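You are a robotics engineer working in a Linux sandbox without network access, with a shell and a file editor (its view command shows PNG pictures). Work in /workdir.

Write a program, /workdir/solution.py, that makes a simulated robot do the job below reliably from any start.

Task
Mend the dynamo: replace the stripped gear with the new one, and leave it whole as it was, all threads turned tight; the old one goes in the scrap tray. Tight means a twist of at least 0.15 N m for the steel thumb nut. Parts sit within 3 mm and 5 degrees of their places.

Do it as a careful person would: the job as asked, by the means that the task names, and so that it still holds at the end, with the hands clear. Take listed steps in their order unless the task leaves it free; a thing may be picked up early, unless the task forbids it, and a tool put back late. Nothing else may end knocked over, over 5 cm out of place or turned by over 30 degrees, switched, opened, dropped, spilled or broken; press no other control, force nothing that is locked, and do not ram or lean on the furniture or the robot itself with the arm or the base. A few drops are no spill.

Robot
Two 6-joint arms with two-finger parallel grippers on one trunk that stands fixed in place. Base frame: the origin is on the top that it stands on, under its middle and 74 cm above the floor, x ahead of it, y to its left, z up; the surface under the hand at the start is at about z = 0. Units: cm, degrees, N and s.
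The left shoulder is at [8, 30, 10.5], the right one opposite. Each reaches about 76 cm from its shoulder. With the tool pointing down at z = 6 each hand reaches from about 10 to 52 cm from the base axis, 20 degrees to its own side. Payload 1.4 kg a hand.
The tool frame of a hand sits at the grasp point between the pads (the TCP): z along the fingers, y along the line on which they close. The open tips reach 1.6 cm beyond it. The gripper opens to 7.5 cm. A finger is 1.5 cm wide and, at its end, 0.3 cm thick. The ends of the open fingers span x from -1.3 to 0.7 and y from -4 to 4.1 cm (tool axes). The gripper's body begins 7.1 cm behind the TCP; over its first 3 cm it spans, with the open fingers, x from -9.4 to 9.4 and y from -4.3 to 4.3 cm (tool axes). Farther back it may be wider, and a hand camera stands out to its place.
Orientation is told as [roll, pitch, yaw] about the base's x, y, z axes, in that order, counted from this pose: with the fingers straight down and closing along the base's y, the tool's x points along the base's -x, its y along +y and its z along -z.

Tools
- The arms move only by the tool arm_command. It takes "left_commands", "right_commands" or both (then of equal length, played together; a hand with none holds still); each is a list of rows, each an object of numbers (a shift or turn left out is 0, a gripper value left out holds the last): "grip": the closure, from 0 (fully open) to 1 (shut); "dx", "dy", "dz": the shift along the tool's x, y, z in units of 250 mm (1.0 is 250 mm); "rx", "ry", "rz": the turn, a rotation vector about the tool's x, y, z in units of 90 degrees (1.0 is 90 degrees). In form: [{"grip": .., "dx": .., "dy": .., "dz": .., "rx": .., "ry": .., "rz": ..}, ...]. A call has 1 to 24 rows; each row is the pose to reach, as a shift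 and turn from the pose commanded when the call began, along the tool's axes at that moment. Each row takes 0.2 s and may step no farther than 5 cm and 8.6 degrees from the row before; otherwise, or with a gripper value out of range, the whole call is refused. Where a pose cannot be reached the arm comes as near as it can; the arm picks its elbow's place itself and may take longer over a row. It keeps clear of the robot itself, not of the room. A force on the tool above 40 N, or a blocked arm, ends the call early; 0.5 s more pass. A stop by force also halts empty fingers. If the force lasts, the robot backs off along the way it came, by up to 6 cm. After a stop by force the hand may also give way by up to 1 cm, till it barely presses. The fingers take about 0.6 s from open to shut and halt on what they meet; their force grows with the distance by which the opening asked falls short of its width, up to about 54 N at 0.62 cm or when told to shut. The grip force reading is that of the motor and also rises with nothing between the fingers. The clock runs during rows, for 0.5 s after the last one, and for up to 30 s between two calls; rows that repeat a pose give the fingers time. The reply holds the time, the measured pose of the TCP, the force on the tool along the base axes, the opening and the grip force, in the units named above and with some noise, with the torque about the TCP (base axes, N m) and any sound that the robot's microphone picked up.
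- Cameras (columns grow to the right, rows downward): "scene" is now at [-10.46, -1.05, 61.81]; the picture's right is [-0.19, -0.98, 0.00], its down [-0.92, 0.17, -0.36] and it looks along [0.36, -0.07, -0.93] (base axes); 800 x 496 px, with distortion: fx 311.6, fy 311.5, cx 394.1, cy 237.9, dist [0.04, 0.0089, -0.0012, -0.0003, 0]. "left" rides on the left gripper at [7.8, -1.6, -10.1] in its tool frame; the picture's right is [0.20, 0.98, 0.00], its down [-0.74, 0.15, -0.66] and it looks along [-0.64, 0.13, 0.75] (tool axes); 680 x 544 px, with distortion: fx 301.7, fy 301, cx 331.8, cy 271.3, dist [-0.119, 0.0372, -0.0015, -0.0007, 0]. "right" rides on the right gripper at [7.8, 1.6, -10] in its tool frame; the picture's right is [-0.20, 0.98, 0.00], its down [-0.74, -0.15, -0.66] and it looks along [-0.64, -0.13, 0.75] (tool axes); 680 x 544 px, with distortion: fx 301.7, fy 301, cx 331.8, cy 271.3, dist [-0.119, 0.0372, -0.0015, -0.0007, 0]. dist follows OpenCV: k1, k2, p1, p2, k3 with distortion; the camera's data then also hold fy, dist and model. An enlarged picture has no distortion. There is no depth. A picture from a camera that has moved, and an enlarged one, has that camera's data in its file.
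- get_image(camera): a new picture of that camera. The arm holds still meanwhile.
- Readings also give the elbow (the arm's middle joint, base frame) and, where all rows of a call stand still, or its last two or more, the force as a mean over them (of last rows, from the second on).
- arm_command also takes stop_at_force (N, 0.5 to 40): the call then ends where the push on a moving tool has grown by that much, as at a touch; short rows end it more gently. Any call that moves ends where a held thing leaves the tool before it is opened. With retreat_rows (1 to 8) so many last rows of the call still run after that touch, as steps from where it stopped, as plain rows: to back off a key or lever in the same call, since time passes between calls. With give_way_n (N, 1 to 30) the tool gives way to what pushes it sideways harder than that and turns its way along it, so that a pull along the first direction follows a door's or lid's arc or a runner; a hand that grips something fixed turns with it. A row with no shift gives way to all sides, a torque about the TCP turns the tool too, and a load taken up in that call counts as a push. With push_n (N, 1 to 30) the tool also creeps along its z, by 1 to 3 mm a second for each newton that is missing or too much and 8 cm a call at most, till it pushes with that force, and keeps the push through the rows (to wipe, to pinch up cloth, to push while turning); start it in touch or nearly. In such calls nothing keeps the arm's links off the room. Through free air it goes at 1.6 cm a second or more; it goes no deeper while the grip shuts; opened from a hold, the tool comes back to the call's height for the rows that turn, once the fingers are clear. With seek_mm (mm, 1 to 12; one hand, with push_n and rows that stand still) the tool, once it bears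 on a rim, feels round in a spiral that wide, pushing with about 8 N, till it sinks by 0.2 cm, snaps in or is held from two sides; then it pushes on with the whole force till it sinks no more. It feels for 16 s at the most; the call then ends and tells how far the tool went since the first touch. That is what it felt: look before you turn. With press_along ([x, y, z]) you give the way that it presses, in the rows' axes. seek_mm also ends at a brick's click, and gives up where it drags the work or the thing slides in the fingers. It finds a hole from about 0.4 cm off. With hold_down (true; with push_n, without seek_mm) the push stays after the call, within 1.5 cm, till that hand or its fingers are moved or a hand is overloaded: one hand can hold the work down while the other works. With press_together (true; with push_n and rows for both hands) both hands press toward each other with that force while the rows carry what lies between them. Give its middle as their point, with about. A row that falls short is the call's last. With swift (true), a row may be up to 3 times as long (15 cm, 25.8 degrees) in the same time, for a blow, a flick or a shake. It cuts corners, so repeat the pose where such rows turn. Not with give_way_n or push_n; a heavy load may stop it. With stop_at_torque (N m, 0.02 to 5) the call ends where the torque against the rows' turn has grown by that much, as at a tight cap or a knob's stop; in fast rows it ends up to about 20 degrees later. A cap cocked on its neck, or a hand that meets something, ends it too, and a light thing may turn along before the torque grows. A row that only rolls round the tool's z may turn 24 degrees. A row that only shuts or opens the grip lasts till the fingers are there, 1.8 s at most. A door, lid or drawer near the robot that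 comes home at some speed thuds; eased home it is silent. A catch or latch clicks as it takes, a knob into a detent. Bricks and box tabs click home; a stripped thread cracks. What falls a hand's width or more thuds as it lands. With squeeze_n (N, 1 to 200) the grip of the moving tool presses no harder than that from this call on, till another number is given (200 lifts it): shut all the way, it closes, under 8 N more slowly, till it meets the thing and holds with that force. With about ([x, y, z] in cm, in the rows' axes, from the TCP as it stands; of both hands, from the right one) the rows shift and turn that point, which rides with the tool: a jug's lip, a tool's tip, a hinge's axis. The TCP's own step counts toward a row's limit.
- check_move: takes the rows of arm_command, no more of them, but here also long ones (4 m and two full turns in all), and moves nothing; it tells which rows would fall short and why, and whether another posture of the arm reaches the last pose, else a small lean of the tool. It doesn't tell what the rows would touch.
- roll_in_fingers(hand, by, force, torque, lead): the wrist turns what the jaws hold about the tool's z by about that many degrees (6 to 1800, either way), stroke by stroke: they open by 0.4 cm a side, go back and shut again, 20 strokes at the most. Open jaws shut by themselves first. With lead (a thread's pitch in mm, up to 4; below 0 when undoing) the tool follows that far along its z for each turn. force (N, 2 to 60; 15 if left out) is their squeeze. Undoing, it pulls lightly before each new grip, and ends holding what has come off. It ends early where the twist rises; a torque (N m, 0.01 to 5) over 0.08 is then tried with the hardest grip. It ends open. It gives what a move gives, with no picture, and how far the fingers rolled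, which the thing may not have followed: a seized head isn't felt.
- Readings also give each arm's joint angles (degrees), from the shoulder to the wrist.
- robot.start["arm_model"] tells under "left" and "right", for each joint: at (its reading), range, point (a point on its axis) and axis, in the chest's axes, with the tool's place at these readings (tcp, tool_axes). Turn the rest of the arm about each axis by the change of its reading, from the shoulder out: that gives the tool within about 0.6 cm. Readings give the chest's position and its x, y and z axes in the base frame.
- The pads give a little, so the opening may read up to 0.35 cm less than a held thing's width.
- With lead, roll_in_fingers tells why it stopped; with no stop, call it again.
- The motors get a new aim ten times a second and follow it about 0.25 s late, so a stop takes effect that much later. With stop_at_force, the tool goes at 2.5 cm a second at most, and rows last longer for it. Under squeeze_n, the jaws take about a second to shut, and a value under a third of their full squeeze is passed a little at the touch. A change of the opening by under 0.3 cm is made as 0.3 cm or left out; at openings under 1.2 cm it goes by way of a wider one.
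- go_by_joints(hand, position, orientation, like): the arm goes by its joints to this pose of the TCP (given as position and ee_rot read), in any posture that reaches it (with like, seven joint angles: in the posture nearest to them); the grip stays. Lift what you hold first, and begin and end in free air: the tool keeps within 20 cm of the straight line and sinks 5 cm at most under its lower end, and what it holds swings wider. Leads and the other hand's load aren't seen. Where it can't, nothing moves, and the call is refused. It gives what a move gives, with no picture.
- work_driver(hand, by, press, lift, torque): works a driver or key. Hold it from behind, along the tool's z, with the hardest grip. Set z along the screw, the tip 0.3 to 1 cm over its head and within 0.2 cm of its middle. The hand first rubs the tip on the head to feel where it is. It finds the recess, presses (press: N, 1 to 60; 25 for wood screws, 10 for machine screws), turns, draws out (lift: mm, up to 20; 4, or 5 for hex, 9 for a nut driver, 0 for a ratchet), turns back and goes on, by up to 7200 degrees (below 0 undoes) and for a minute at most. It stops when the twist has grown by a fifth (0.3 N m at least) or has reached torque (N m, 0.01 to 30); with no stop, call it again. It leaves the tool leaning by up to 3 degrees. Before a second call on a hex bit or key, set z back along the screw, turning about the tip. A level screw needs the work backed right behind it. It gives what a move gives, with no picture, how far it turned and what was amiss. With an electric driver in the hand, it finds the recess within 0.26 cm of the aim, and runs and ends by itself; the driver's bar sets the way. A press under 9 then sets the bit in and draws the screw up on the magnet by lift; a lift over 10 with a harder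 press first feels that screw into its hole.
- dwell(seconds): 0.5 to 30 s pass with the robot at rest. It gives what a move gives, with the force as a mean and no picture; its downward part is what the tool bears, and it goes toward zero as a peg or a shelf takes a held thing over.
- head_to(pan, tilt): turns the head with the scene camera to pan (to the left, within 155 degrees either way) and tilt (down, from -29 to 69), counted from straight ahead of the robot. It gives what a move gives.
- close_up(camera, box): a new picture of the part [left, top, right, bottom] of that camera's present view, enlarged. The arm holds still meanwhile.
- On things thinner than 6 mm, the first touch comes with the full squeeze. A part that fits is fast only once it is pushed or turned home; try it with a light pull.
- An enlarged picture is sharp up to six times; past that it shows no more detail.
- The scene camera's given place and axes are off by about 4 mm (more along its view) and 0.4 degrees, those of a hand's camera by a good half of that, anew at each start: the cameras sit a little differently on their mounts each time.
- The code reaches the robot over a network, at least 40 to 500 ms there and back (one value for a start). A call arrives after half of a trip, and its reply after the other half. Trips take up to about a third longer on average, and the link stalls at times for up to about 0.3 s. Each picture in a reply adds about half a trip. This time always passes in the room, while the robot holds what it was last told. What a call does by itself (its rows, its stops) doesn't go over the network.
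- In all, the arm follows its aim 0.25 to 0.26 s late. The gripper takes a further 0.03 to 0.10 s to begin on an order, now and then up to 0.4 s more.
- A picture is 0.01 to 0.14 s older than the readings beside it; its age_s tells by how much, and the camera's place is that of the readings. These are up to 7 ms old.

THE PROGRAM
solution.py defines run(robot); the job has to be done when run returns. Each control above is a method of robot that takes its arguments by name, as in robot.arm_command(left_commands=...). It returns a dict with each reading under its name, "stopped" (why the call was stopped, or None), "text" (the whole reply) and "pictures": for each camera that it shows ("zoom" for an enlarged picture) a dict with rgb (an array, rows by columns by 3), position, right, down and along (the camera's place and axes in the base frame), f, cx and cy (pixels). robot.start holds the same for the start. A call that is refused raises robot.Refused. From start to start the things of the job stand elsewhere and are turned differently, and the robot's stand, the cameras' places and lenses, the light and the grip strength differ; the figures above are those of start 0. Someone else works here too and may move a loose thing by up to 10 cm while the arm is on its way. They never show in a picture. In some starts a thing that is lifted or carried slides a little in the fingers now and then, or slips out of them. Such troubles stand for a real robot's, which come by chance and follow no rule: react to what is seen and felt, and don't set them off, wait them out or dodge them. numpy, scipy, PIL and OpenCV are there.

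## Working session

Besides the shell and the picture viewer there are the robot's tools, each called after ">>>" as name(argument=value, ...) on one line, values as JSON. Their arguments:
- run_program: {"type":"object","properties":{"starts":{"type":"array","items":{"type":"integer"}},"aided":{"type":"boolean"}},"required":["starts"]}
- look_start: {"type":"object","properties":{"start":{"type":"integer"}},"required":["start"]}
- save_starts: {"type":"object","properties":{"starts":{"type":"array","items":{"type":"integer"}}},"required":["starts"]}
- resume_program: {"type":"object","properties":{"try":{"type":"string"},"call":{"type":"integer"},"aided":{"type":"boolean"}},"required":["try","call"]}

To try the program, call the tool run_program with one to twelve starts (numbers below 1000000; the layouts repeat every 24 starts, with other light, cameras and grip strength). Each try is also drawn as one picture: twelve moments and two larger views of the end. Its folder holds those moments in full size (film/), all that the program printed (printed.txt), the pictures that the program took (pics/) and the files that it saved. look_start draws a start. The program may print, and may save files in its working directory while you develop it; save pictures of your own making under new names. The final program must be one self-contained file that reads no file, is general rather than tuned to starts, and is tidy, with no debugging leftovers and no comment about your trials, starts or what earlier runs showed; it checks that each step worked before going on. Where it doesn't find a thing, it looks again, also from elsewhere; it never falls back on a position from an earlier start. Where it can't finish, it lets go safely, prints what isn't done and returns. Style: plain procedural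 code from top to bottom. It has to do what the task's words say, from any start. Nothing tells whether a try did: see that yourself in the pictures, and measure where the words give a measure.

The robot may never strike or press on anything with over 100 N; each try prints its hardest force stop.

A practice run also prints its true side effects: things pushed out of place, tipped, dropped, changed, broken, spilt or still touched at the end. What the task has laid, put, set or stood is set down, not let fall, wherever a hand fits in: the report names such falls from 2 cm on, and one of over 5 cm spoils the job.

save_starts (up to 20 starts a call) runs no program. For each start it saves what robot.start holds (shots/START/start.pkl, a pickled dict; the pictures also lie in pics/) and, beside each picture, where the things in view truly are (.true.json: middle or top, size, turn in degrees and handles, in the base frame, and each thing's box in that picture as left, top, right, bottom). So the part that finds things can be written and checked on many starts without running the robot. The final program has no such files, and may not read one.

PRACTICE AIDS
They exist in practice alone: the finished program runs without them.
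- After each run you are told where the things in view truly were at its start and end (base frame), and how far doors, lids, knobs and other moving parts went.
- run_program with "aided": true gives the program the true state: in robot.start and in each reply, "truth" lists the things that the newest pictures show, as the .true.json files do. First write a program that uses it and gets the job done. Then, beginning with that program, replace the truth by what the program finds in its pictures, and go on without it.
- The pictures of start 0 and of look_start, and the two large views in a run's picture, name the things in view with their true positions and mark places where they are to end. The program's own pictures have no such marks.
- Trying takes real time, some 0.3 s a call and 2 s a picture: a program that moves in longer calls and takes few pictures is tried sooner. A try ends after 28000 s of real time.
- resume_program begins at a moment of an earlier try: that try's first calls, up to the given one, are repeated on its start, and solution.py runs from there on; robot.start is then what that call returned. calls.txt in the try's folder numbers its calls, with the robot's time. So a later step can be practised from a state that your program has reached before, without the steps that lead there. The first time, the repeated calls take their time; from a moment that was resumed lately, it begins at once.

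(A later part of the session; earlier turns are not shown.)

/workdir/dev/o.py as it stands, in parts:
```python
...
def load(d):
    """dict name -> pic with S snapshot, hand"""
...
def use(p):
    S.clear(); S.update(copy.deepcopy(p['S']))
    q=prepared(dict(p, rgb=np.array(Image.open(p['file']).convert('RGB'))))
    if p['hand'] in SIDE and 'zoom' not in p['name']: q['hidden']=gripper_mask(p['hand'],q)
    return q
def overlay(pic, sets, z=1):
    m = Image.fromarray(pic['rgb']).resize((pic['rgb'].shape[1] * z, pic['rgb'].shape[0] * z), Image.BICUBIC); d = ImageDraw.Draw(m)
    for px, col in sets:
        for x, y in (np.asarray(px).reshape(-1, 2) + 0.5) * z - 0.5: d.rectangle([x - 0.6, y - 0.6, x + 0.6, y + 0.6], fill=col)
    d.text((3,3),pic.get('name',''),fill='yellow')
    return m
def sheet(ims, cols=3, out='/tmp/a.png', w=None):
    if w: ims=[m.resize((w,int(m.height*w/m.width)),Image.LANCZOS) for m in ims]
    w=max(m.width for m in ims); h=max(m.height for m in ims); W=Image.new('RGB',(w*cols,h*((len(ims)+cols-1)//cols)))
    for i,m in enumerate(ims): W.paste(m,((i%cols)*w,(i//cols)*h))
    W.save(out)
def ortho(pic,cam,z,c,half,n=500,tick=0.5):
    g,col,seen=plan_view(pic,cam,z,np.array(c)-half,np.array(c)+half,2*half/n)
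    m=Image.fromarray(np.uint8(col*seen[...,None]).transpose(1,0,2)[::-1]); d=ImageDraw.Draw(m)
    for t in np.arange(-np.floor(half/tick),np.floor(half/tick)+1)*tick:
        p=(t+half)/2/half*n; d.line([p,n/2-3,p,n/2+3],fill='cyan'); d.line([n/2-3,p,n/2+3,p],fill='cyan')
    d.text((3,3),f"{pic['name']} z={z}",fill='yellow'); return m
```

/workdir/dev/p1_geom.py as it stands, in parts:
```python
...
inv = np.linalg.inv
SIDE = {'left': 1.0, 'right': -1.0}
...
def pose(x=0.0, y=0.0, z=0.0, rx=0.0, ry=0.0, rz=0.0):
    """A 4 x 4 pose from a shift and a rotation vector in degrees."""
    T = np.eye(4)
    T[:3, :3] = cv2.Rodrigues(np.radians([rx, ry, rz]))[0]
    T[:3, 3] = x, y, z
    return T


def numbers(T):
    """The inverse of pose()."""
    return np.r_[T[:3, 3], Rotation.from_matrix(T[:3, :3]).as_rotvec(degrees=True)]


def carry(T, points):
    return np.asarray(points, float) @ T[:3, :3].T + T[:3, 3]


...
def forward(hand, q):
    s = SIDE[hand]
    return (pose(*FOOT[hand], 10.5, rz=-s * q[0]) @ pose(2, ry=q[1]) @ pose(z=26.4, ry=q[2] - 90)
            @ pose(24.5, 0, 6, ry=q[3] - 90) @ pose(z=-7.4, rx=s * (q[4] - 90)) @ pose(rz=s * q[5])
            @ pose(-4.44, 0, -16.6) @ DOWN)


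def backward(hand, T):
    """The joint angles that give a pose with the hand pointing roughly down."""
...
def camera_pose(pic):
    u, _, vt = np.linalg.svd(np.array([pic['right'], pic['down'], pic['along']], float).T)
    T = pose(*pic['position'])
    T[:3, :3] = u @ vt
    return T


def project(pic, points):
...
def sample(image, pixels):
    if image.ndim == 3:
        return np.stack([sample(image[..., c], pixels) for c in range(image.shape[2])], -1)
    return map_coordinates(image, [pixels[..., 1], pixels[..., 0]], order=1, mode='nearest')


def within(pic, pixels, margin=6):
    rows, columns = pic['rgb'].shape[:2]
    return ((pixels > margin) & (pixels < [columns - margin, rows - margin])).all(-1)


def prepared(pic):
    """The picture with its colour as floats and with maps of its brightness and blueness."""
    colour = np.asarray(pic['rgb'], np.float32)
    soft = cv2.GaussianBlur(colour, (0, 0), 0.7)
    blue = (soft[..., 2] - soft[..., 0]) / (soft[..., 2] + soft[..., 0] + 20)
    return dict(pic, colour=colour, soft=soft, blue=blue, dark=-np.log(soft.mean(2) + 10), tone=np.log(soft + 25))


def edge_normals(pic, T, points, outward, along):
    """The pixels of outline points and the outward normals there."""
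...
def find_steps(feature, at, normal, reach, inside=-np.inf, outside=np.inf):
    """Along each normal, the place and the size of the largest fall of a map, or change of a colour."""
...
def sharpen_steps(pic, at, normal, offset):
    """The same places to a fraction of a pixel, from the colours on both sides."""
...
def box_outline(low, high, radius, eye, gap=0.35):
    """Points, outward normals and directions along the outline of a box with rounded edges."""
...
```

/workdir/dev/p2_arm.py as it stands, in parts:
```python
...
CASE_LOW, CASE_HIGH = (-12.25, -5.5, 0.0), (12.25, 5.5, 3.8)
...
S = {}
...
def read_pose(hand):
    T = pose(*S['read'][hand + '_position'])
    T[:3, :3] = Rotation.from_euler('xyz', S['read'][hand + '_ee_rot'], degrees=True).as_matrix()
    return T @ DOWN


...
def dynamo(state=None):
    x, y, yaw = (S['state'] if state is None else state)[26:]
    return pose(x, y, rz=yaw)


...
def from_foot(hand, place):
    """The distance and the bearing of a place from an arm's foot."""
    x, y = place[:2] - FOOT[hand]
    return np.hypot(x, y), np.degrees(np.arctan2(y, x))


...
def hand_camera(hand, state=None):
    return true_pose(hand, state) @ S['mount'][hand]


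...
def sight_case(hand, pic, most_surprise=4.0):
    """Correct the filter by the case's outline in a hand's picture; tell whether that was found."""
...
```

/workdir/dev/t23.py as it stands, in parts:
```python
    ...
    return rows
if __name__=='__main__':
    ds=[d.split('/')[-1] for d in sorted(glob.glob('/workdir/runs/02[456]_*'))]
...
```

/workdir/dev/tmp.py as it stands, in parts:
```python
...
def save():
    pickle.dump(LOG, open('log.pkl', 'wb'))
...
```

```bash
cd /workdir/dev; cat > t24.py <<'E'
exec(open('o.py').read())
R=pickle.load(open('/tmp/R.pkl','rb'))
for rows in R:
    if not rows: continue
    for h in SIDE:
        rr=[r for r in rows if r['h']==h and r['count']>90 and not (r['d']=='026_start5' and h=='right')]
        if len(rr)<5: continue
        E=[]
        for r in rr:
            T=r['D']@inv(r['cic'])@inv(r['mount']); Rd=r['read']
            b=from_foot(h,Rd[:3,3])[1]; B=pose(rz=-b)[:3,:3]
            E.append(np.r_[B@(T[:3,3]-Rd[:3,3]), B@Rotation.from_matrix(T[:3,:3]@Rd[:3,:3].T).as_rotvec(degrees=True)])
        E=np.array(E); print(rr[0]['d'].ljust(12),h[0],len(rr),'pos(r,t,z)',np.median(E,0)[:3].round(2),'rot',np.median(E,0)[3:].round(1),'sd',E.std(0).round(2))
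E
python3 t24.py
```

```text
024_start1   l 42 pos(r,t,z) [ 0.01 -0.35 -0.23] rot [-0.3 -0.4 -0.3] sd [0.07 0.09 0.17 0.14 0.31 0.37]
024_start1   r 35 pos(r,t,z) [-0.    0.19 -0.  ] rot [-1.4 -0.3  0. ] sd [0.12 0.12 0.11 0.55 0.26 0.35]
024_start14  l 47 pos(r,t,z) [-0.96  1.55 -0.28] rot [-1.1  5.4 -2.5] sd [0.33 0.25 0.22 0.41 0.26 0.25]
024_start14  r 29 pos(r,t,z) [0.1  0.31 0.  ] rot [-0.9 -0.9  1.6] sd [0.1  0.2  0.09 0.61 0.54 0.3 ]
024_start4   l 41 pos(r,t,z) [-0.97  0.65 -0.31] rot [-0.4  2.9  1.4] sd [0.1  0.27 0.14 0.37 0.42 0.26]
024_start4   r 33 pos(r,t,z) [-0.57 -0.66 -0.33] rot [0.7 2.7 0.4] sd [0.1  0.12 0.17 0.38 0.68 0.3 ]
024_start9   l 40 pos(r,t,z) [-0.72  1.36 -0.12] rot [ 1.3  3.2 -0.9] sd [0.21 0.13 0.1  0.16 0.25 0.15]
024_start9   r 14 pos(r,t,z) [-0.42 -0.31 -0.4 ] rot [-0.5  1.  -0. ] sd [0.06 0.13 0.08 0.45 0.16 0.22]
025_start0   l 14 pos(r,t,z) [-0.45  0.62  0.06] rot [1.4 0.5 4.3] sd [0.07 0.15 0.08 0.11 0.29 0.1 ]
025_start10  l 43 pos(r,t,z) [-1.98  1.   -0.47] rot [-2.7  4.8  3.3] sd [0.22 0.33 0.26 0.4  0.43 0.3 ]
025_start10  r 27 pos(r,t,z) [-0.48 -0.69 -0.15] rot [-0.7  1.4 -1.6] sd [0.12 0.11 0.08 0.46 0.35 0.21]
025_start11  l 6 pos(r,t,z) [-0.19 -0.73 -0.2 ] rot [-0.6 -0.9  2.5] sd [0.09 0.11 0.04 0.35 0.27 0.13]
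025_start12  l 39 pos(r,t,z) [ 0.31 -1.35 -0.23] rot [-0.8 -3.6  0.4] sd [0.16 0.11 0.19 0.69 0.34 0.18]
025_start12  r 25 pos(r,t,z) [ 0.06 -0.28  0.09] rot [-2.   0.5 -0.6] sd [0.04 0.14 0.1  0.34 0.3  0.18]
025_start13  l 46 pos(r,t,z) [-0.21  0.48 -0.06] rot [2.7 1.2 0.9] sd [0.09 0.19 0.09 0.34 0.32 0.4 ]
025_start13  r 32 pos(r,t,z) [-0.53 -1.15 -0.32] rot [-1.2  3.3  1.7] sd [0.08 0.1  0.13 0.23 0.39 0.39]
025_start15  l 6 pos(r,t,z) [-0.51 -0.4  -0.4 ] rot [-1.3  0.7  1.8] sd [0.1  0.05 0.04 0.16 0.14 0.09]
025_start3   l 32 pos(r,t,z) [-1.03  1.52 -0.39] rot [ 1.8  4.7 -0.7] sd [0.21 0.15 0.09 0.24 0.34 0.2 ]
025_start3   r 30 pos(r,t,z) [-0.67 -0.39 -0.35] rot [ 0.2  1.2 -1.1] sd [0.13 0.14 0.07 0.39 0.16 0.22]
025_start6   l 44 pos(r,t,z) [-0.35  0.19 -0.03] rot [0.5 0.2 0.8] sd [0.07 0.18 0.06 0.27 0.36 0.29]
025_start6   r 12 pos(r,t,z) [0.47 0.97 0.25] rot [-0.2 -2.5  1.2] sd [0.08 0.11 0.34 0.53 0.51 0.38]
025_start7   l 38 pos(r,t,z) [ 0.32  0.21 -0.11] rot [ 3.9 -0.8 -0.9] sd [0.12 0.12 0.18 0.3  0.4  0.38]
025_start7   r 26 pos(r,t,z) [-0.06  0.55 -0.13] rot [ 1.8 -0.4  0.2] sd [0.1  0.09 0.09 0.2  0.3  0.31]
025_start8   l 44 pos(r,t,z) [-0.41 -0.07  0.1 ] rot [ 0.5 -0.2  3.4] sd [0.08 0.34 0.11 0.23 0.2  0.29]
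025_start8   r 32 pos(r,t,z) [-0.41 -0.35 -0.63] rot [-1.   1.6  0.7] sd [0.07 0.09 0.15 0.43 0.31 0.13]
026_start0   l 37 pos(r,t,z) [-0.55  0.45  0.2 ] rot [1.6 1.  4.1] sd [0.06 0.22 0.06 0.63 0.47 0.38]
026_start0   r 29 pos(r,t,z) [-0.47 -1.07 -0.44] rot [-0.4  3.   2.8] sd [0.09 0.11 0.12 0.22 0.19 0.32]
026_start11  l 45 pos(r,t,z) [-0.22 -0.77 -0.22] rot [-0.5 -0.8  2.6] sd [0.14 0.21 0.1  0.29 0.21 0.33]
026_start11  r 28 pos(r,t,z) [0.45 0.96 0.22] rot [-1.2 -2.9 -2.3] sd [0.25 0.22 0.18 0.54 0.23 0.31]
026_start15  l 50 pos(r,t,z) [-0.54 -0.36 -0.45] rot [-1.2  0.8  1.2] sd [0.06 0.11 0.09 0.12 0.21 0.35]
026_start15  r 32 pos(r,t,z) [-0.97 -1.38 -0.52] rot [-1.9  3.3  1.1] sd [0.08 0.18 0.15 0.48 0.22 0.4 ]
026_start16  l 40 pos(r,t,z) [-0.47  0.67 -0.17] rot [ 0.1  2.  -1.3] sd [0.09 0.1  0.07 0.67 0.21 0.36]
026_start16  r 28 pos(r,t,z) [ 0.18  0.26 -0.11] rot [-0.4 -0.2 -0.2] sd [0.07 0.11 0.13 0.3  0.17 0.37]
026_start17  l 46 pos(r,t,z) [ 0.05 -0.59 -0.18] rot [-0.1 -1.   0.3] sd [0.11 0.09 0.15 0.31 0.26 0.3 ]
026_start17  r 27 pos(r,t,z) [-0.6  -1.15 -0.35] rot [-0.7  2.7 -1.9] sd [0.13 0.23 0.06 0.69 0.46 0.28]
026_start18  l 42 pos(r,t,z) [-0.11 -1.04 -0.15] rot [-1.6 -1.5  1.5] sd [0.12 0.18 0.17 0.22 0.36 0.17]
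026_start18  r 37 pos(r,t,z) [-0.52 -0.03 -0.42] rot [-1.2  0.8 -1.1] sd [0.11 0.13 0.14 0.38 0.48 0.25]
026_start19  l 42 pos(r,t,z) [-0.47 -0.2  -0.22] rot [-1.3  0.8  0.2] sd [0.06 0.08 0.08 0.75 0.3  0.37]
026_start19  r 27 pos(r,t,z) [0.42 1.25 0.07] rot [-0.6 -2.8 -3.1] sd [0.13 0.19 0.21 0.61 0.13 0.27]
026_start2   l 47 pos(r,t,z) [-0.82  0.98 -0.27] rot [1.4 2.8 2. ] sd [0.08 0.18 0.06 0.73 0.25 0.35]
026_start2   r 28 pos(r,t,z) [0.46 0.62 0.24] rot [-0.9 -1.8  0.4] sd [0.1  0.13 0.13 0.53 0.32 0.36]
026_start5   l 19 pos(r,t,z) [ 0.39 -2.53  0.34] rot [-2.6 -5.4  1.4] sd [0.26 0.09 0.3  0.96 0.49 0.26]
```

```bash
cd /workdir/dev; cat > t25.py <<'E'
exec(open('o.py').read())
from scipy.optimize import least_squares
R=pickle.load(open('/tmp/R.pkl','rb'))
out=[]
for rows in R:
    if not rows: continue
    L=pickle.load(open(f"/workdir/runs/{rows[0]['d']}/log.pkl",'rb')); st=L[0][2]
    for h in SIDE:
        rr=[r for r in rows if r['h']==h and r['count']>90 and not (r['d']=='026_start5' and h=='right')]
        if len(rr)<10: continue
        S['read']=st; q0=backward(h,read_pose(h))
        qs=[backward(h,r['read']) for r in rr]
        dq=np.median([np.array(r['q'])[[0,1,3,4,5,6]]-q for r,q in zip(rr,qs)],0)
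        Ts=[r['D']@inv(r['cic'])@inv(r['mount']) for r in rr]
        def f(x):
            return np.r_[np.concatenate([numbers(inv(T)@pose(*x[6:9])@forward(h,q+x[:6]))/[.12,.12,.12,.4,.4,.4] for T,q in zip(Ts,qs)]), x[:6]/[.7,.7,.7,3,3,4]]
        x=least_squares(f,np.zeros(9),loss='soft_l1').x
        d0=(forward(h,q0+x[:6])-forward(h,q0))[:3,3]
        out.append(np.r_[x,d0])
        print(rr[0]['d'].ljust(12),h[0],'e',x[:6].round(1),'c',x[6:].round(2),'c+d0',(x[6:]+d0).round(2),'dq',dq.round(1))
out=np.array(out); print(out[:,:6].std(0), out[:,6:9].std(0), (out[:,6:9]+out[:,9:]).std(0), (out[:,6:9]+out[:,9:]).mean(0))
np.save('/tmp/ec.npy',out)
print(np.linalg.lstsq(np.c_[out[:,:6],np.ones(len(out))],out[:,6:9],rcond=None)[0].round(2))
E
python3 t25.py
```

```text
024_start1   l e [ 0.1  1.3 -0.3 -1.5 -0.3 -0.2] c [-0.56  0.49  0.31] c+d0 [ 0.23  0.59 -0.4 ] dq [-0.1 -0.  -0.   0.1  0.  -0.1]
024_start1   r e [ 0.   0.7  0.  -0.8  1.4 -0. ] c [-0.67 -0.06  0.21] c+d0 [-0.33 -0.47 -0.23] dq [-0.1  0.  -0.   0.   0.  -0. ]
024_start14  l e [-0.2  0.3  0.2  4.6 -2.  -2.6] c [ 1.96  0.42 -0.19] c+d0 [0.   0.11 0.04] dq [-0.1 -0.1  0.   0.  -0.  -0.1]
024_start14  r e [-0.6  0.5  0.8 -2.1  0.9 -2.3] c [-0.98 -0.05  0.56] c+d0 [-0.41 -0.86 -0.18] dq [-0.1  0.  -0.1  0.  -0.  -0.1]
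024_start4   l e [ 0.1  0.6  0.2  2.2 -0.7  1.5] c [ 0.85  0.33 -0.07] c+d0 [-0.13 -0.01 -0.19] dq [-0.  -0.  -0.   0.1 -0.  -0. ]
024_start4   r e [-0.7  1.4 -0.2  1.3 -0.9 -1.2] c [ 0.36 -0.37  0.4 ] c+d0 [-0.04 -0.61 -0.2 ] dq [-0.  -0.  -0.1  0.1  0.  -0. ]
024_start9   l e [ 0.2  0.4  0.1  2.8  1.  -0.7] c [ 1.18  0.13 -0.04] c+d0 [-0.03  0.38  0.01] dq [-0.  -0.   0.   0.1 -0.  -0. ]
024_start9   r e [0.3 0.3 0.4 0.3 0.4 0.4] c [ 0.26 -0.17 -0.07] c+d0 [-0.03 -0.11 -0.38] dq [-0. -0.  0.  0.  0. -0.]
025_start0   l e [-0.4 -0.1 -0.5  1.3  1.4  3.8] c [-0.03  0.26 -0.23] c+d0 [-0.35  0.59  0.08] dq [ 0.  -0.1 -0.1  0.1  0.  -0. ]
025_start10  l e [-0.6  0.6  0.1  4.1 -2.8  2.7] c [ 1.52  0.71 -0.38] c+d0 [-0.18  0.04 -0.31] dq [-0.  -0.1  0.   0.1 -0.  -0. ]
025_start10  r e [-0.   1.   0.9 -0.4  0.5  1.5] c [ 0.4  -0.28  0.7 ] c+d0 [ 0.28 -0.33 -0.23] dq [-0.1 -0.  -0.   0.1 -0.  -0.1]
025_start12  l e [ 0.2  0.2 -0.1 -3.7 -0.6  0.5] c [-1.5   0.37  0.1 ] c+d0 [ 0.11  0.05 -0.18] dq [-0.1 -0.  -0.   0.1  0.  -0. ]
025_start12  r e [ 1.   0.8 -0.3  0.1  1.9  1.6] c [ 0.22 -0.1   0.24] c+d0 [ 0.34  0.04 -0.08] dq [-0.1  0.  -0.1  0.   0.  -0.1]
025_start13  l e [ 0.9  0.5 -0.1  0.8  2.6  1.7] c [0.25 0.03 0.  ] c+d0 [-0.02  0.26 -0.1 ] dq [-0.  -0.1  0.   0.1 -0.  -0.1]
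025_start13  r e [ 0.4  1.1 -0.2  2.5  0.7 -1.3] c [ 1.08 -0.22  0.16] c+d0 [ 0.16 -0.32 -0.15] dq [-0.1  0.  -0.1  0.1 -0.  -0.1]
025_start3   l e [ 0.6  1.1  0.5  3.1  1.4 -0.2] c [1.29 0.15 0.04] c+d0 [-0.21  0.24 -0.44] dq [-0.1 -0.   0.   0.1  0.  -0. ]
025_start3   r e [ 0.2  0.5  0.1  0.6 -0.3  1.2] c [ 0.42 -0.43 -0.01] c+d0 [ 0.17 -0.12 -0.29] dq [-0. -0. -0.  0.  0. -0.]
025_start6   l e [ 0.6  0.3 -0.2  0.3  0.4  1.4] c [ 0.12  0.45 -0.04] c+d0 [ 0.08  0.08 -0.09] dq [-0.1 -0.1 -0.   0.1  0.  -0.1]
025_start6   r e [ 0.3  2.4 -0.2 -4.7  0.4 -0.9] c [-1.33 -1.09  1.59] c+d0 [ 0.8  -1.06 -0.01] dq [-0.1 -0.  -0.1  0.1  0.  -0.1]
025_start7   l e [ 1.1  0.3  0.5 -1.4  3.9  0.3] c [-0.41 -0.17  0.22] c+d0 [-0.12  0.36 -0.12] dq [-0.  -0.1 -0.   0.1  0.  -0.1]
025_start7   r e [-0.2  0.6  0.3 -1.6 -1.8 -0.4] c [-0.29 -0.45  0.4 ] c+d0 [ 0.31 -0.07 -0.17] dq [-0.1  0.  -0.1  0.  -0.  -0. ]
025_start8   l e [ 0.9  0.6 -0.2 -0.5  0.6  4.4] c [0.02 0.64 0.23] c+d0 [ 0.45  0.04 -0.05] dq [-0.1 -0.  -0.   0.1 -0.  -0.1]
025_start8   r e [-0.4  0.9  0.1  0.8  0.8 -1. ] c [-0.14 -0.05 -0.13] c+d0 [-0.49 -0.58 -0.59] dq [-0.  -0.  -0.   0.  -0.  -0.1]
026_start0   l e [-0.3  0.2 -0.3  1.   1.7  3.7] c [-0.04  0.15  0.09] c+d0 [-0.33  0.52  0.15] dq [-0.  -0.1  0.   0.  -0.  -0. ]
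026_start0   r e [ 0.6  0.6  0.1  2.4 -0.  -2.1] c [ 1.37 -0.24 -0.07] c+d0 [ 0.36 -0.05 -0.2 ] dq [-0.1  0.  -0.   0.   0.  -0. ]
026_start11  l e [ 0.3  0.5 -0.5 -0.9 -0.4  3. ] c [-0.53  0.46 -0.15] c+d0 [ 0.02 -0.13 -0.22] dq [-0.1 -0.1  0.   0.1 -0.  -0.1]
026_start11  r e [-0.   0.1  0.1 -3.   1.4  2.4] c [-1.48 -0.16  0.19] c+d0 [-0.25 -0.39 -0.12] dq [-0.1 -0.  -0.   0.1  0.  -0.1]
026_start15  l e [-0.3  1.   0.8 -1.2 -1.3  1. ] c [-0.28  0.47  0.3 ] c+d0 [-0.09  0.14 -0.47] dq [-0.  -0.1  0.   0.1 -0.  -0. ]
026_start15  r e [ 0.1  0.2  1.   2.3  1.3 -0.9] c [0.97 0.16 0.04] c+d0 [-0.42 -0.27 -0.2 ] dq [-0. -0. -0.  0.  0. -0.]
026_start16  l e [-0.4  0.4  0.2  1.6  0.1 -1.6] c [ 0.45  0.02 -0.05] c+d0 [-0.26  0.33 -0.11] dq [-0.  -0.1 -0.   0.  -0.  -0.1]
026_start16  r e [ 0.9  1.3  0.  -1.5  0.4  1.2] c [-0.04 -0.38  0.48] c+d0 [ 0.63  0.12 -0.35] dq [-0.1  0.  -0.1  0.1 -0.  -0. ]
026_start17  l e [-0.   0.7 -0.3 -1.5 -0.1  0.3] c [-0.79  0.27  0.06] c+d0 [-0.03  0.22 -0.35] dq [-0.1 -0.1  0.   0.1 -0.  -0.1]
026_start17  r e [ 1.1  0.7 -0.4  2.2  0.5  3. ] c [ 1.42 -0.3  -0.13] c+d0 [ 0.65  0.4  -0.21] dq [-0.1 -0.  -0.1  0.1  0.  -0. ]
026_start18  l e [-0.2  0.9 -0.3 -2.3 -1.3  1.3] c [-1.09  0.43  0.26] c+d0 [ 0.04  0.03 -0.26] dq [-0.  -0.  -0.   0.1 -0.  -0.1]
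026_start18  r e [-0.1  1.2  0.5 -0.8  1.   1. ] c [-0.57 -0.38  0.37] c+d0 [-0.36 -0.68 -0.57] dq [-0.   0.  -0.1  0.1  0.  -0.1]
026_start19  l e [-0.7  0.8 -0.  -0.1 -1.  -0.4] c [-0.31  0.39  0.09] c+d0 [-0.24  0.41 -0.24] dq [-0.  -0.1 -0.   0.1 -0.  -0. ]
026_start19  r e [ 0.4  0.7  0.2 -3.6  0.9  3.5] c [-1.39 -0.39  0.36] c+d0 [ 0.09 -0.14 -0.37] dq [-0.1  0.  -0.1  0.   0.  -0. ]
026_start2   l e [-0.2  0.7  0.2  2.1  1.5  1.8] c [ 0.52  0.08 -0.04] c+d0 [-0.38  0.53 -0.32] dq [-0.  -0.1  0.   0.   0.  -0. ]
026_start2   r e [ 0.2  0.5  0.4 -2.6  1.1 -0.2] c [-0.84 -0.06  0.55] c+d0 [ 0.11 -0.26 -0.09] dq [-0.1  0.  -0.   0.1  0.  -0.1]
026_start5   l e [ 0.2  0.5 -0.4 -6.1 -0.9  1.5] c [-2.51  0.12  0.3 ] c+d0 [ 0.22 -0.41 -0.18] dq [-0.1 -0.  -0.   0.1  0.  -0.1]
[0.483 0.436 0.388 2.347 1.279 1.734] [0.959 0.364 0.329] [0.307 0.391 0.162] [ 0.01  -0.035 -0.208]
[[ 0.52 -0.05 -0.01]
 [ 0.18 -0.36  0.45]
 [ 0.31 -0.06  0.16]
 [ 0.4   0.03 -0.08]
 [-0.12 -0.1   0.04]
 [-0.01  0.04 -0.02]
 [-0.16  0.29 -0.16]]
```

```bash
cd /workdir/dev; ls ../shots | tr '\n' ' '; cat > t26.py <<'E'
exec(open('o.py').read())
ims=[]
for k in (5,14,15,10,12,19):
    st=pickle.load(open(f'/workdir/shots/{k}/start.pkl','rb')); pic=prepared(st['pictures']['scene']); pic['name']=str(k)
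    ims.append(ortho(pic,camera_pose(pic),0.2,(10,15),20,520,2.0))
sheet(ims,3)
E
python3 t26.py
```

```text
0 1 10 11 12 13 14 15 16 17 18 19 2 3 4 5 6 7 8 9 
```

View /tmp/a.png

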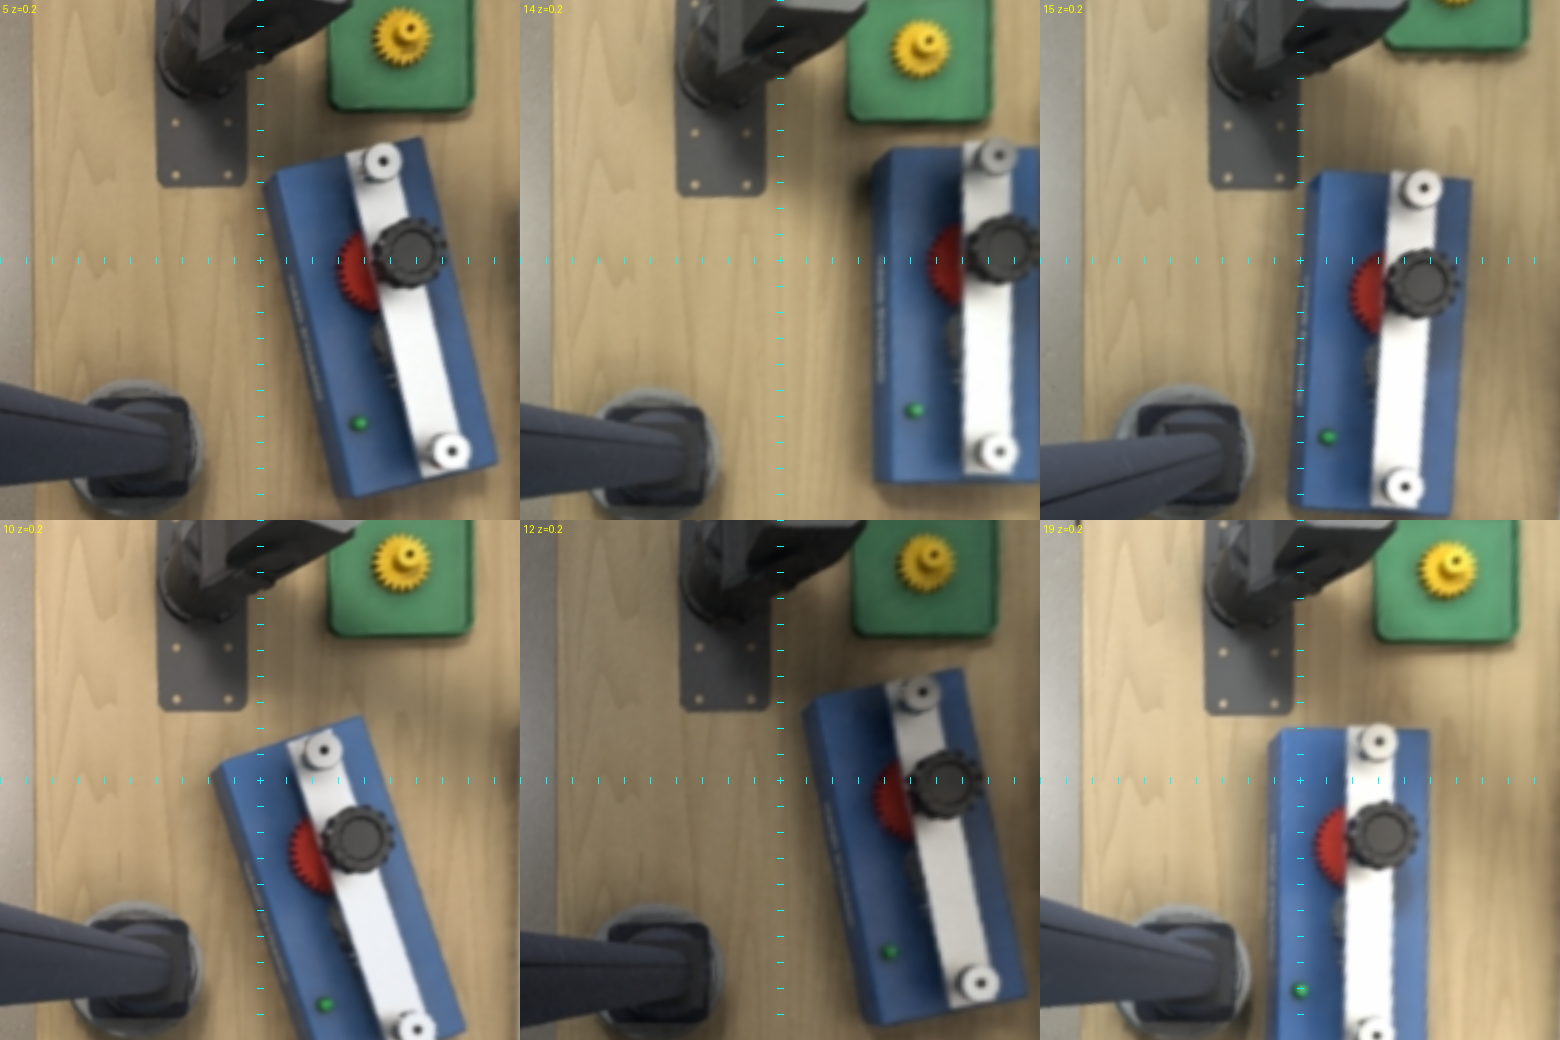

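```bash
cd /workdir/runs; grep -n "ODD" 026_*/trace.txt | grep -v "heard: pop\|heard: snap" | cut -c1-420; echo; awk '/===== 4/,/===== 5/' 026_start2/trace.txt | cut -c1-200; awk '/===== 7/,/===== 8/' 026_start2/trace.txt | cut -c1-200
```

```text
026_start19/trace.txt:236:[534 891s w1540] ODD right [13.4 -3.8  8.5]  ["right hand out of reach, approached as far as the arm can: row 1 (row 1: the arm can't take that pose from this posture; short by 0.0 cm and 3.0 degrees)"] w 4.21 F [-0.8, 0.7, -0.5]
026_start2/trace.txt:126:[277 455s w788] ODD left [27.7 44.3 11. ] stopped in row 4 (left hand): the held thing left the tool; the commanded pose is now the measured one [] w 0.35 F [-1.2, -1.2, -1.3]

[183 340s w602] ===== 4 taking the cover bar off
[185 343s w607] bare bar 1.0 [28. 44.  0.  0.  0. 15.]
[188 349s w614]   settle [-0.17 -0.13  3.46 -0.28 -0.06  0.44]
[190 351s w617]   settle [-0.06 -0.18  0.13  0.31 -0.12 -0.25]
[192 355s w622]   grip bar 3.14 40.2
[194 357s w628] raised 93 [-0.   -0.01  0.03]
[202 371s w648]   lower 0.4 [-1.9, 0.0, 1.1] False
[206 376s w653] ===== 5 putting the stripped gear in the scrap tray
[263 438s w764] ===== 7 putting the cover bar back
[267 444s w771] case left 0 surprise 0.0 [0. 0. 0. 0. 0. 0.]
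[267 444s w772] spot bar 0.84 0.87 [28.   44.22  0.    0.    0.   16.  ] [27.79 44.19 -0.01 -0.05  0.08 15.09]
[270 446s w775] closely bar 1.0 [27.86 44.16 -0.24  0.14  0.94 15.27]
[272 450s w779]   lower 0.12 [1.8, -0.4, 5.5] True
[273 452s w782]   grip bar 3.14 40.6
[276 453s w786] in hand bar 0.95 0.86 [ 0.09  0.06 -0.13  0.02  0.41  0.03]
[277 455s w788] ODD left [27.7 44.3 11. ] stopped in row 4 (left hand): the held thing left the tool; the commanded pose is now the measured one [] w 0.35 F [-1.2, -1.2, -1.3]
[282 458s w793] case left 0 surprise 0.0 [0. 0. 0. 0. 0. 0.]
[282 458s w793] spot bar 0.86 0.88 [28.17 44.52  0.    0.    0.   16.  ] [27.63 44.38 -0.02 -0.05  0.09 16.37]
[285 461s w796] closely bar 1.0 [27.7  44.37 -0.24  0.13  0.89 16.55]
[287 465s w800]   lower 0.12 [4.2, 1.2, 8.1] True
[288 467s w803]   grip bar 3.14 41.6
[291 468s w807] in hand bar 0.96 0.89 [ 0.09  0.06 -0.13 -0.07  1.1  -0.16]
[297 477s w822] in hand bar 0.89 0.78 [ 0.08  0.07 -0.11 -0.12  1.09 -0.08]
[301 478s w828] in hand bar 0.9 0.77 [ 0.09  0.07 -0.12 -0.2   1.12 -0.07]
[303 480s w832]   hover [[-0.01, -0.01, 0.09], [-0.01, 0.06, 0.16]] [-0.1 -0.2  0.2]
[305 482s w835]   hover [[-0.02, 0.02, -0.06], [-0.02, 0.02, -0.07]] [0.1 0.  0. ]
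[306 486s w842]   lower 0.33 [-0.3, 2.3, -0.2] False
[308 486s w845] in hand bar 0.88 0.72 [ 0.09  0.06 -0.09 -0.31  1.38 -0.06]
[309 486s w846] threaded bar [ 0.02  0.01  6.04 -0.    0.22  0.06] [-0.3, 2.3, -0.2]
[314 490s w852] on axis bar 0.92 [-0.03  0.02  0.03  0.04  0.07  0.03]
[314 490s w852] ===== 8 screwing the left nut tight
```

```bash
cd /workdir/dev; python3 - <<'E'
import pickle
for k in range(20):
    st=pickle.load(open(f'/workdir/shots/{k}/start.pkl','rb')); print(k,st['left_position'],st['left_ee_rot'],st['right_position'],st['right_ee_rot'])
E
cat > t27.py <<'E'
exec(open('o.py').read())
import sys
def trace(*a): pass
from multiprocessing import Pool
def ends(pic,T):
    points, outward, along = box_outline(CASE_LOW, CASE_HIGH, 0.25, inv(T)[:3, 3])
    at, normal = edge_normals(pic, T, points, outward, along)
    top = (points[:, 2] > 3) & (along[:, 2] == 0)
    offset, fall = find_steps(pic['blue'], at, normal, 3, np.where(top, 0.12, -0.15), np.where(top, 0.05, -0.12))
    off=sharpen_steps(pic, at, normal, offset)
    vis=within(pic,at)&(carry(T, points)[:, 2] > 2)&(sample(pic['hidden'],at)<0.5)
    good=(fall > np.where(top, 0.2, 0.1))&(np.abs(off)<np.where(top,0.8,3))&within(pic,at)
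    e=along[:,1]==1; s=along[:,0]==1
    return [(vis&e).sum(),(good&e).sum(),(vis&s).sum(),(good&s).sum()]
def work(d):
    P=load(d); rows=[]
    for n,p in P.items():
        if p['hand'] not in SIDE or 'zoom' in n: continue
        pic=use(p); h=p['hand']
        if not sight_case(h,pic,6): continue
        rows.append((d,n,*ends(pic,inv(hand_camera(h))@dynamo())))
    return rows
if __name__=='__main__':
    ds=[d.split('/')[-1] for d in sorted(glob.glob('/workdir/runs/02[46]_*'))]
    with Pool(2) as pool: R=sum(pool.map(work,ds),[])
    pickle.dump(R,open('/tmp/R2.pkl','wb'))
    print(len(R))
    for r in sorted(R,key=lambda r:r[3])[:45]: print(r[0],r[1],[int(v) for v in r[2:]])
    A=np.array([r[2:] for r in R]); print(np.histogram(A[:,1],[0,2,4,6,8,10,15,20,100])[0])
E
time OMP_NUM_THREADS=1 python3 t27.py
```

```text
0 [39.86, 29.76, 13.08] [-0.2, -0.1, 0.1] [39.93, -29.81, 13.05] [0.1, -0.3, -0.1]
1 [37.98, 40.84, 13.12] [0.1, -0.2, 0.1] [39.82, -29.78, 13.08] [0.2, -0.1, -0.1]
2 [39.92, 29.77, 11.88] [-0.2, -0.3, 0.1] [39.74, -29.83, 13.09] [0.1, 0.1, -0.1]
3 [39.99, 29.84, 11.37] [0.1, -0.4, 0.0] [39.87, -29.78, 13.07] [0.1, -0.2, 0.0]
4 [30.75, 29.81, 13.14] [-0.2, -0.1, 0.0] [39.92, -29.78, 13.09] [0.2, -0.2, -0.1]
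5 [39.7, 29.79, 13.13] [-0.1, 0.2, 0.2] [39.97, -29.85, 13.05] [0.2, -0.4, -0.2]
6 [39.82, 29.75, 12.84] [-0.2, -0.1, 0.1] [39.69, -29.76, 13.16] [0.2, 0.2, -0.2]
7 [37.88, 40.76, 13.17] [-0.1, -0.1, 0.2] [39.8, -29.81, 13.09] [0.2, 0.0, -0.1]
8 [37.9, 40.75, 13.25] [-0.2, -0.1, 0.1] [39.86, -29.78, 13.07] [0.1, -0.2, -0.1]
9 [30.86, 29.77, 13.1] [-0.2, -0.4, 0.0] [39.88, -29.77, 13.07] [0.1, -0.2, -0.1]
10 [40.0, 29.76, 11.23] [-0.3, -0.6, 0.1] [39.85, -29.8, 13.07] [0.2, -0.2, -0.1]
11 [29.92, 24.2, 13.72] [-0.2, 0.2, -0.2] [39.71, -29.8, 13.14] [0.1, 0.3, 0.0]
12 [30.53, 29.8, 14.69] [-0.2, 0.4, 0.1] [39.86, -29.78, 13.07] [0.2, -0.1, -0.2]
13 [30.71, 29.8, 13.09] [-0.1, 0.0, 0.1] [39.95, -29.77, 13.05] [0.2, -0.3, -0.1]
14 [30.81, 29.77, 13.05] [-0.4, -0.4, -0.1] [39.81, -29.79, 13.07] [0.2, 0.0, -0.1]
15 [30.72, 29.82, 13.09] [-0.2, 0.1, 0.1] [39.99, -29.77, 11.57] [0.2, -0.4, -0.1]
16 [30.75, 29.8, 13.1] [-0.2, -0.1, 0.1] [39.79, -29.75, 13.09] [0.2, 0.1, -0.1]
17 [39.8, 29.79, 13.15] [-0.2, 0.0, 0.1] [39.92, -29.79, 13.09] [0.2, -0.2, -0.1]
18 [39.71, 29.81, 13.14] [-0.2, 0.2, 0.2] [39.81, -29.79, 13.09] [0.2, -0.1, -0.1]
19 [30.68, 29.8, 13.22] [-0.2, 0.1, 0.1] [39.71, -29.77, 13.15] [0.3, 0.2, 0.0]
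1436
024_start1 234_left [15, 0, 76, 88]
024_start1 331_left [15, 0, 76, 89]
024_start1 337_left [15, 0, 76, 89]
024_start14 237_left [15, 0, 77, 90]
024_start14 254_right [18, 0, 79, 95]
024_start14 257_right [17, 0, 82, 96]
024_start14 259_right [13, 0, 80, 90]
024_start14 264_right [6, 0, 86, 102]
024_start14 354_left [16, 0, 77, 91]
024_start14 358_left [15, 0, 77, 90]
024_start14 360_left [15, 0, 78, 91]
024_start14 362_left [16, 0, 78, 91]
024_start14 364_left [15, 0, 78, 91]
024_start14 366_left [15, 0, 78, 91]
024_start14 518_right [22, 0, 63, 60]
024_start4 267_left [15, 0, 74, 85]
024_start4 285_right [13, 0, 80, 91]
024_start4 289_right [5, 0, 86, 101]
024_start4 359_left [16, 0, 78, 90]
024_start4 362_left [16, 0, 78, 90]
024_start4 364_left [15, 0, 74, 86]
024_start4 367_left [15, 0, 74, 86]
024_start4 369_left [15, 0, 74, 87]
024_start4 371_left [15, 0, 74, 86]
024_start4 373_left [15, 0, 74, 87]
024_start4 375_left [14, 0, 69, 80]
024_start4 377_left [14, 0, 69, 80]
024_start9 239_left [15, 0, 78, 90]
024_start9 333_left [16, 0, 81, 93]
024_start9 335_left [16, 0, 81, 93]
024_start9 342_left [15, 0, 78, 90]
026_start0 229_left [15, 0, 77, 89]
026_start0 323_left [16, 0, 80, 93]
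026_start0 325_left [16, 0, 80, 94]
026_start0 327_left [16, 0, 76, 89]
026_start0 330_left [15, 0, 77, 89]
026_start0 332_left [15, 0, 77, 90]
026_start0 334_left [15, 0, 76, 90]
026_start0 336_left [15, 0, 72, 84]
026_start0 338_left [15, 0, 72, 84]
026_start11 236_left [15, 0, 81, 94]
026_start11 337_left [14, 0, 80, 94]
026_start11 341_left [15, 0, 80, 94]
026_start11 343_left [15, 0, 81, 94]
026_start11 345_left [15, 0, 80, 94]
[126  12   7  16  28 240 316 691]
real	0m48.678s
user	1m34.712s
sys	0m0.802s
```

```bash
cd /workdir/dev; cat > t28.py <<'E'
exec(open('o.py').read())
R=pickle.load(open('/tmp/R2.pkl','rb'))
import collections
ims=[]
for d,n in [('024_start1','234_left'),('024_start1','331_left'),('024_start14','254_right'),('024_start14','518_right'),('026_start0','330_left'),('024_start4','289_right')]:
    p=load(d)[n]; pic=use(p); h=p['hand']; sight_case(h,pic,6)
    T1=inv(hand_camera(h))@dynamo()
    pts=box_outline(CASE_LOW,CASE_HIGH,0.25,inv(T1)[:3,3])[0]
    ims.append(overlay(pic,[(project(pic,carry(T1,pts)),'lime')]))
sheet(ims,3,w=560)
print([ (r[0][4:],r[1],int(r[2]),int(r[3])) for r in R if r[3]<8 and r[2]>17])
E
python3 t28.py
```

```text
case right 49 surprise 4.7 [ 0.03  0.1  -0.15  0.18  0.2   0.17]
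[('start1', '230_left', 23, 6), ('start14', '233_left', 23, 6), ('start14', '254_right', 18, 0), ('start14', '375_left', 24, 5), ('start14', '518_right', 22, 0), ('start4', '261_left', 24, 6), ('start4', '264_left', 22, 4), ('start4', '381_left', 24, 6), ('start4', '382_left', 24, 6), ('start4', '415_left', 25, 1), ('start9', '236_left', 23, 7), ('start0', '225_left', 23, 6), ('start11', '233_left', 22, 5), ('start15', '250_left', 22, 7), ('start16', '233_left', 24, 5), ('start17', '229_left', 22, 6), ('start18', '243_left', 23, 7), ('start18', '487_right', 24, 0), ('start19', '248_left', 22, 6), ('start19', '520_right', 24, 0), ('start2', '224_left', 22, 7), ('start2', '226_left', 22, 5), ('start5', '140_right', 32, 0), ('start5', '142_right', 52, 0), ('start5', '144_right', 60, 0), ('start5', '148_right', 26, 0), ('start5', '150_right', 20, 0), ('start5', '158_right', 53, 1), ('start5', '161_right', 30, 0), ('start5', '164_right', 37, 0), ('start5', '170_right', 42, 0), ('start5', '172_right', 60, 0), ('start5', '174_right', 23, 0), ('start5', '176_right', 30, 0), ('start5', '178_right', 55, 0), ('start5', '183_right', 60, 0)]
```

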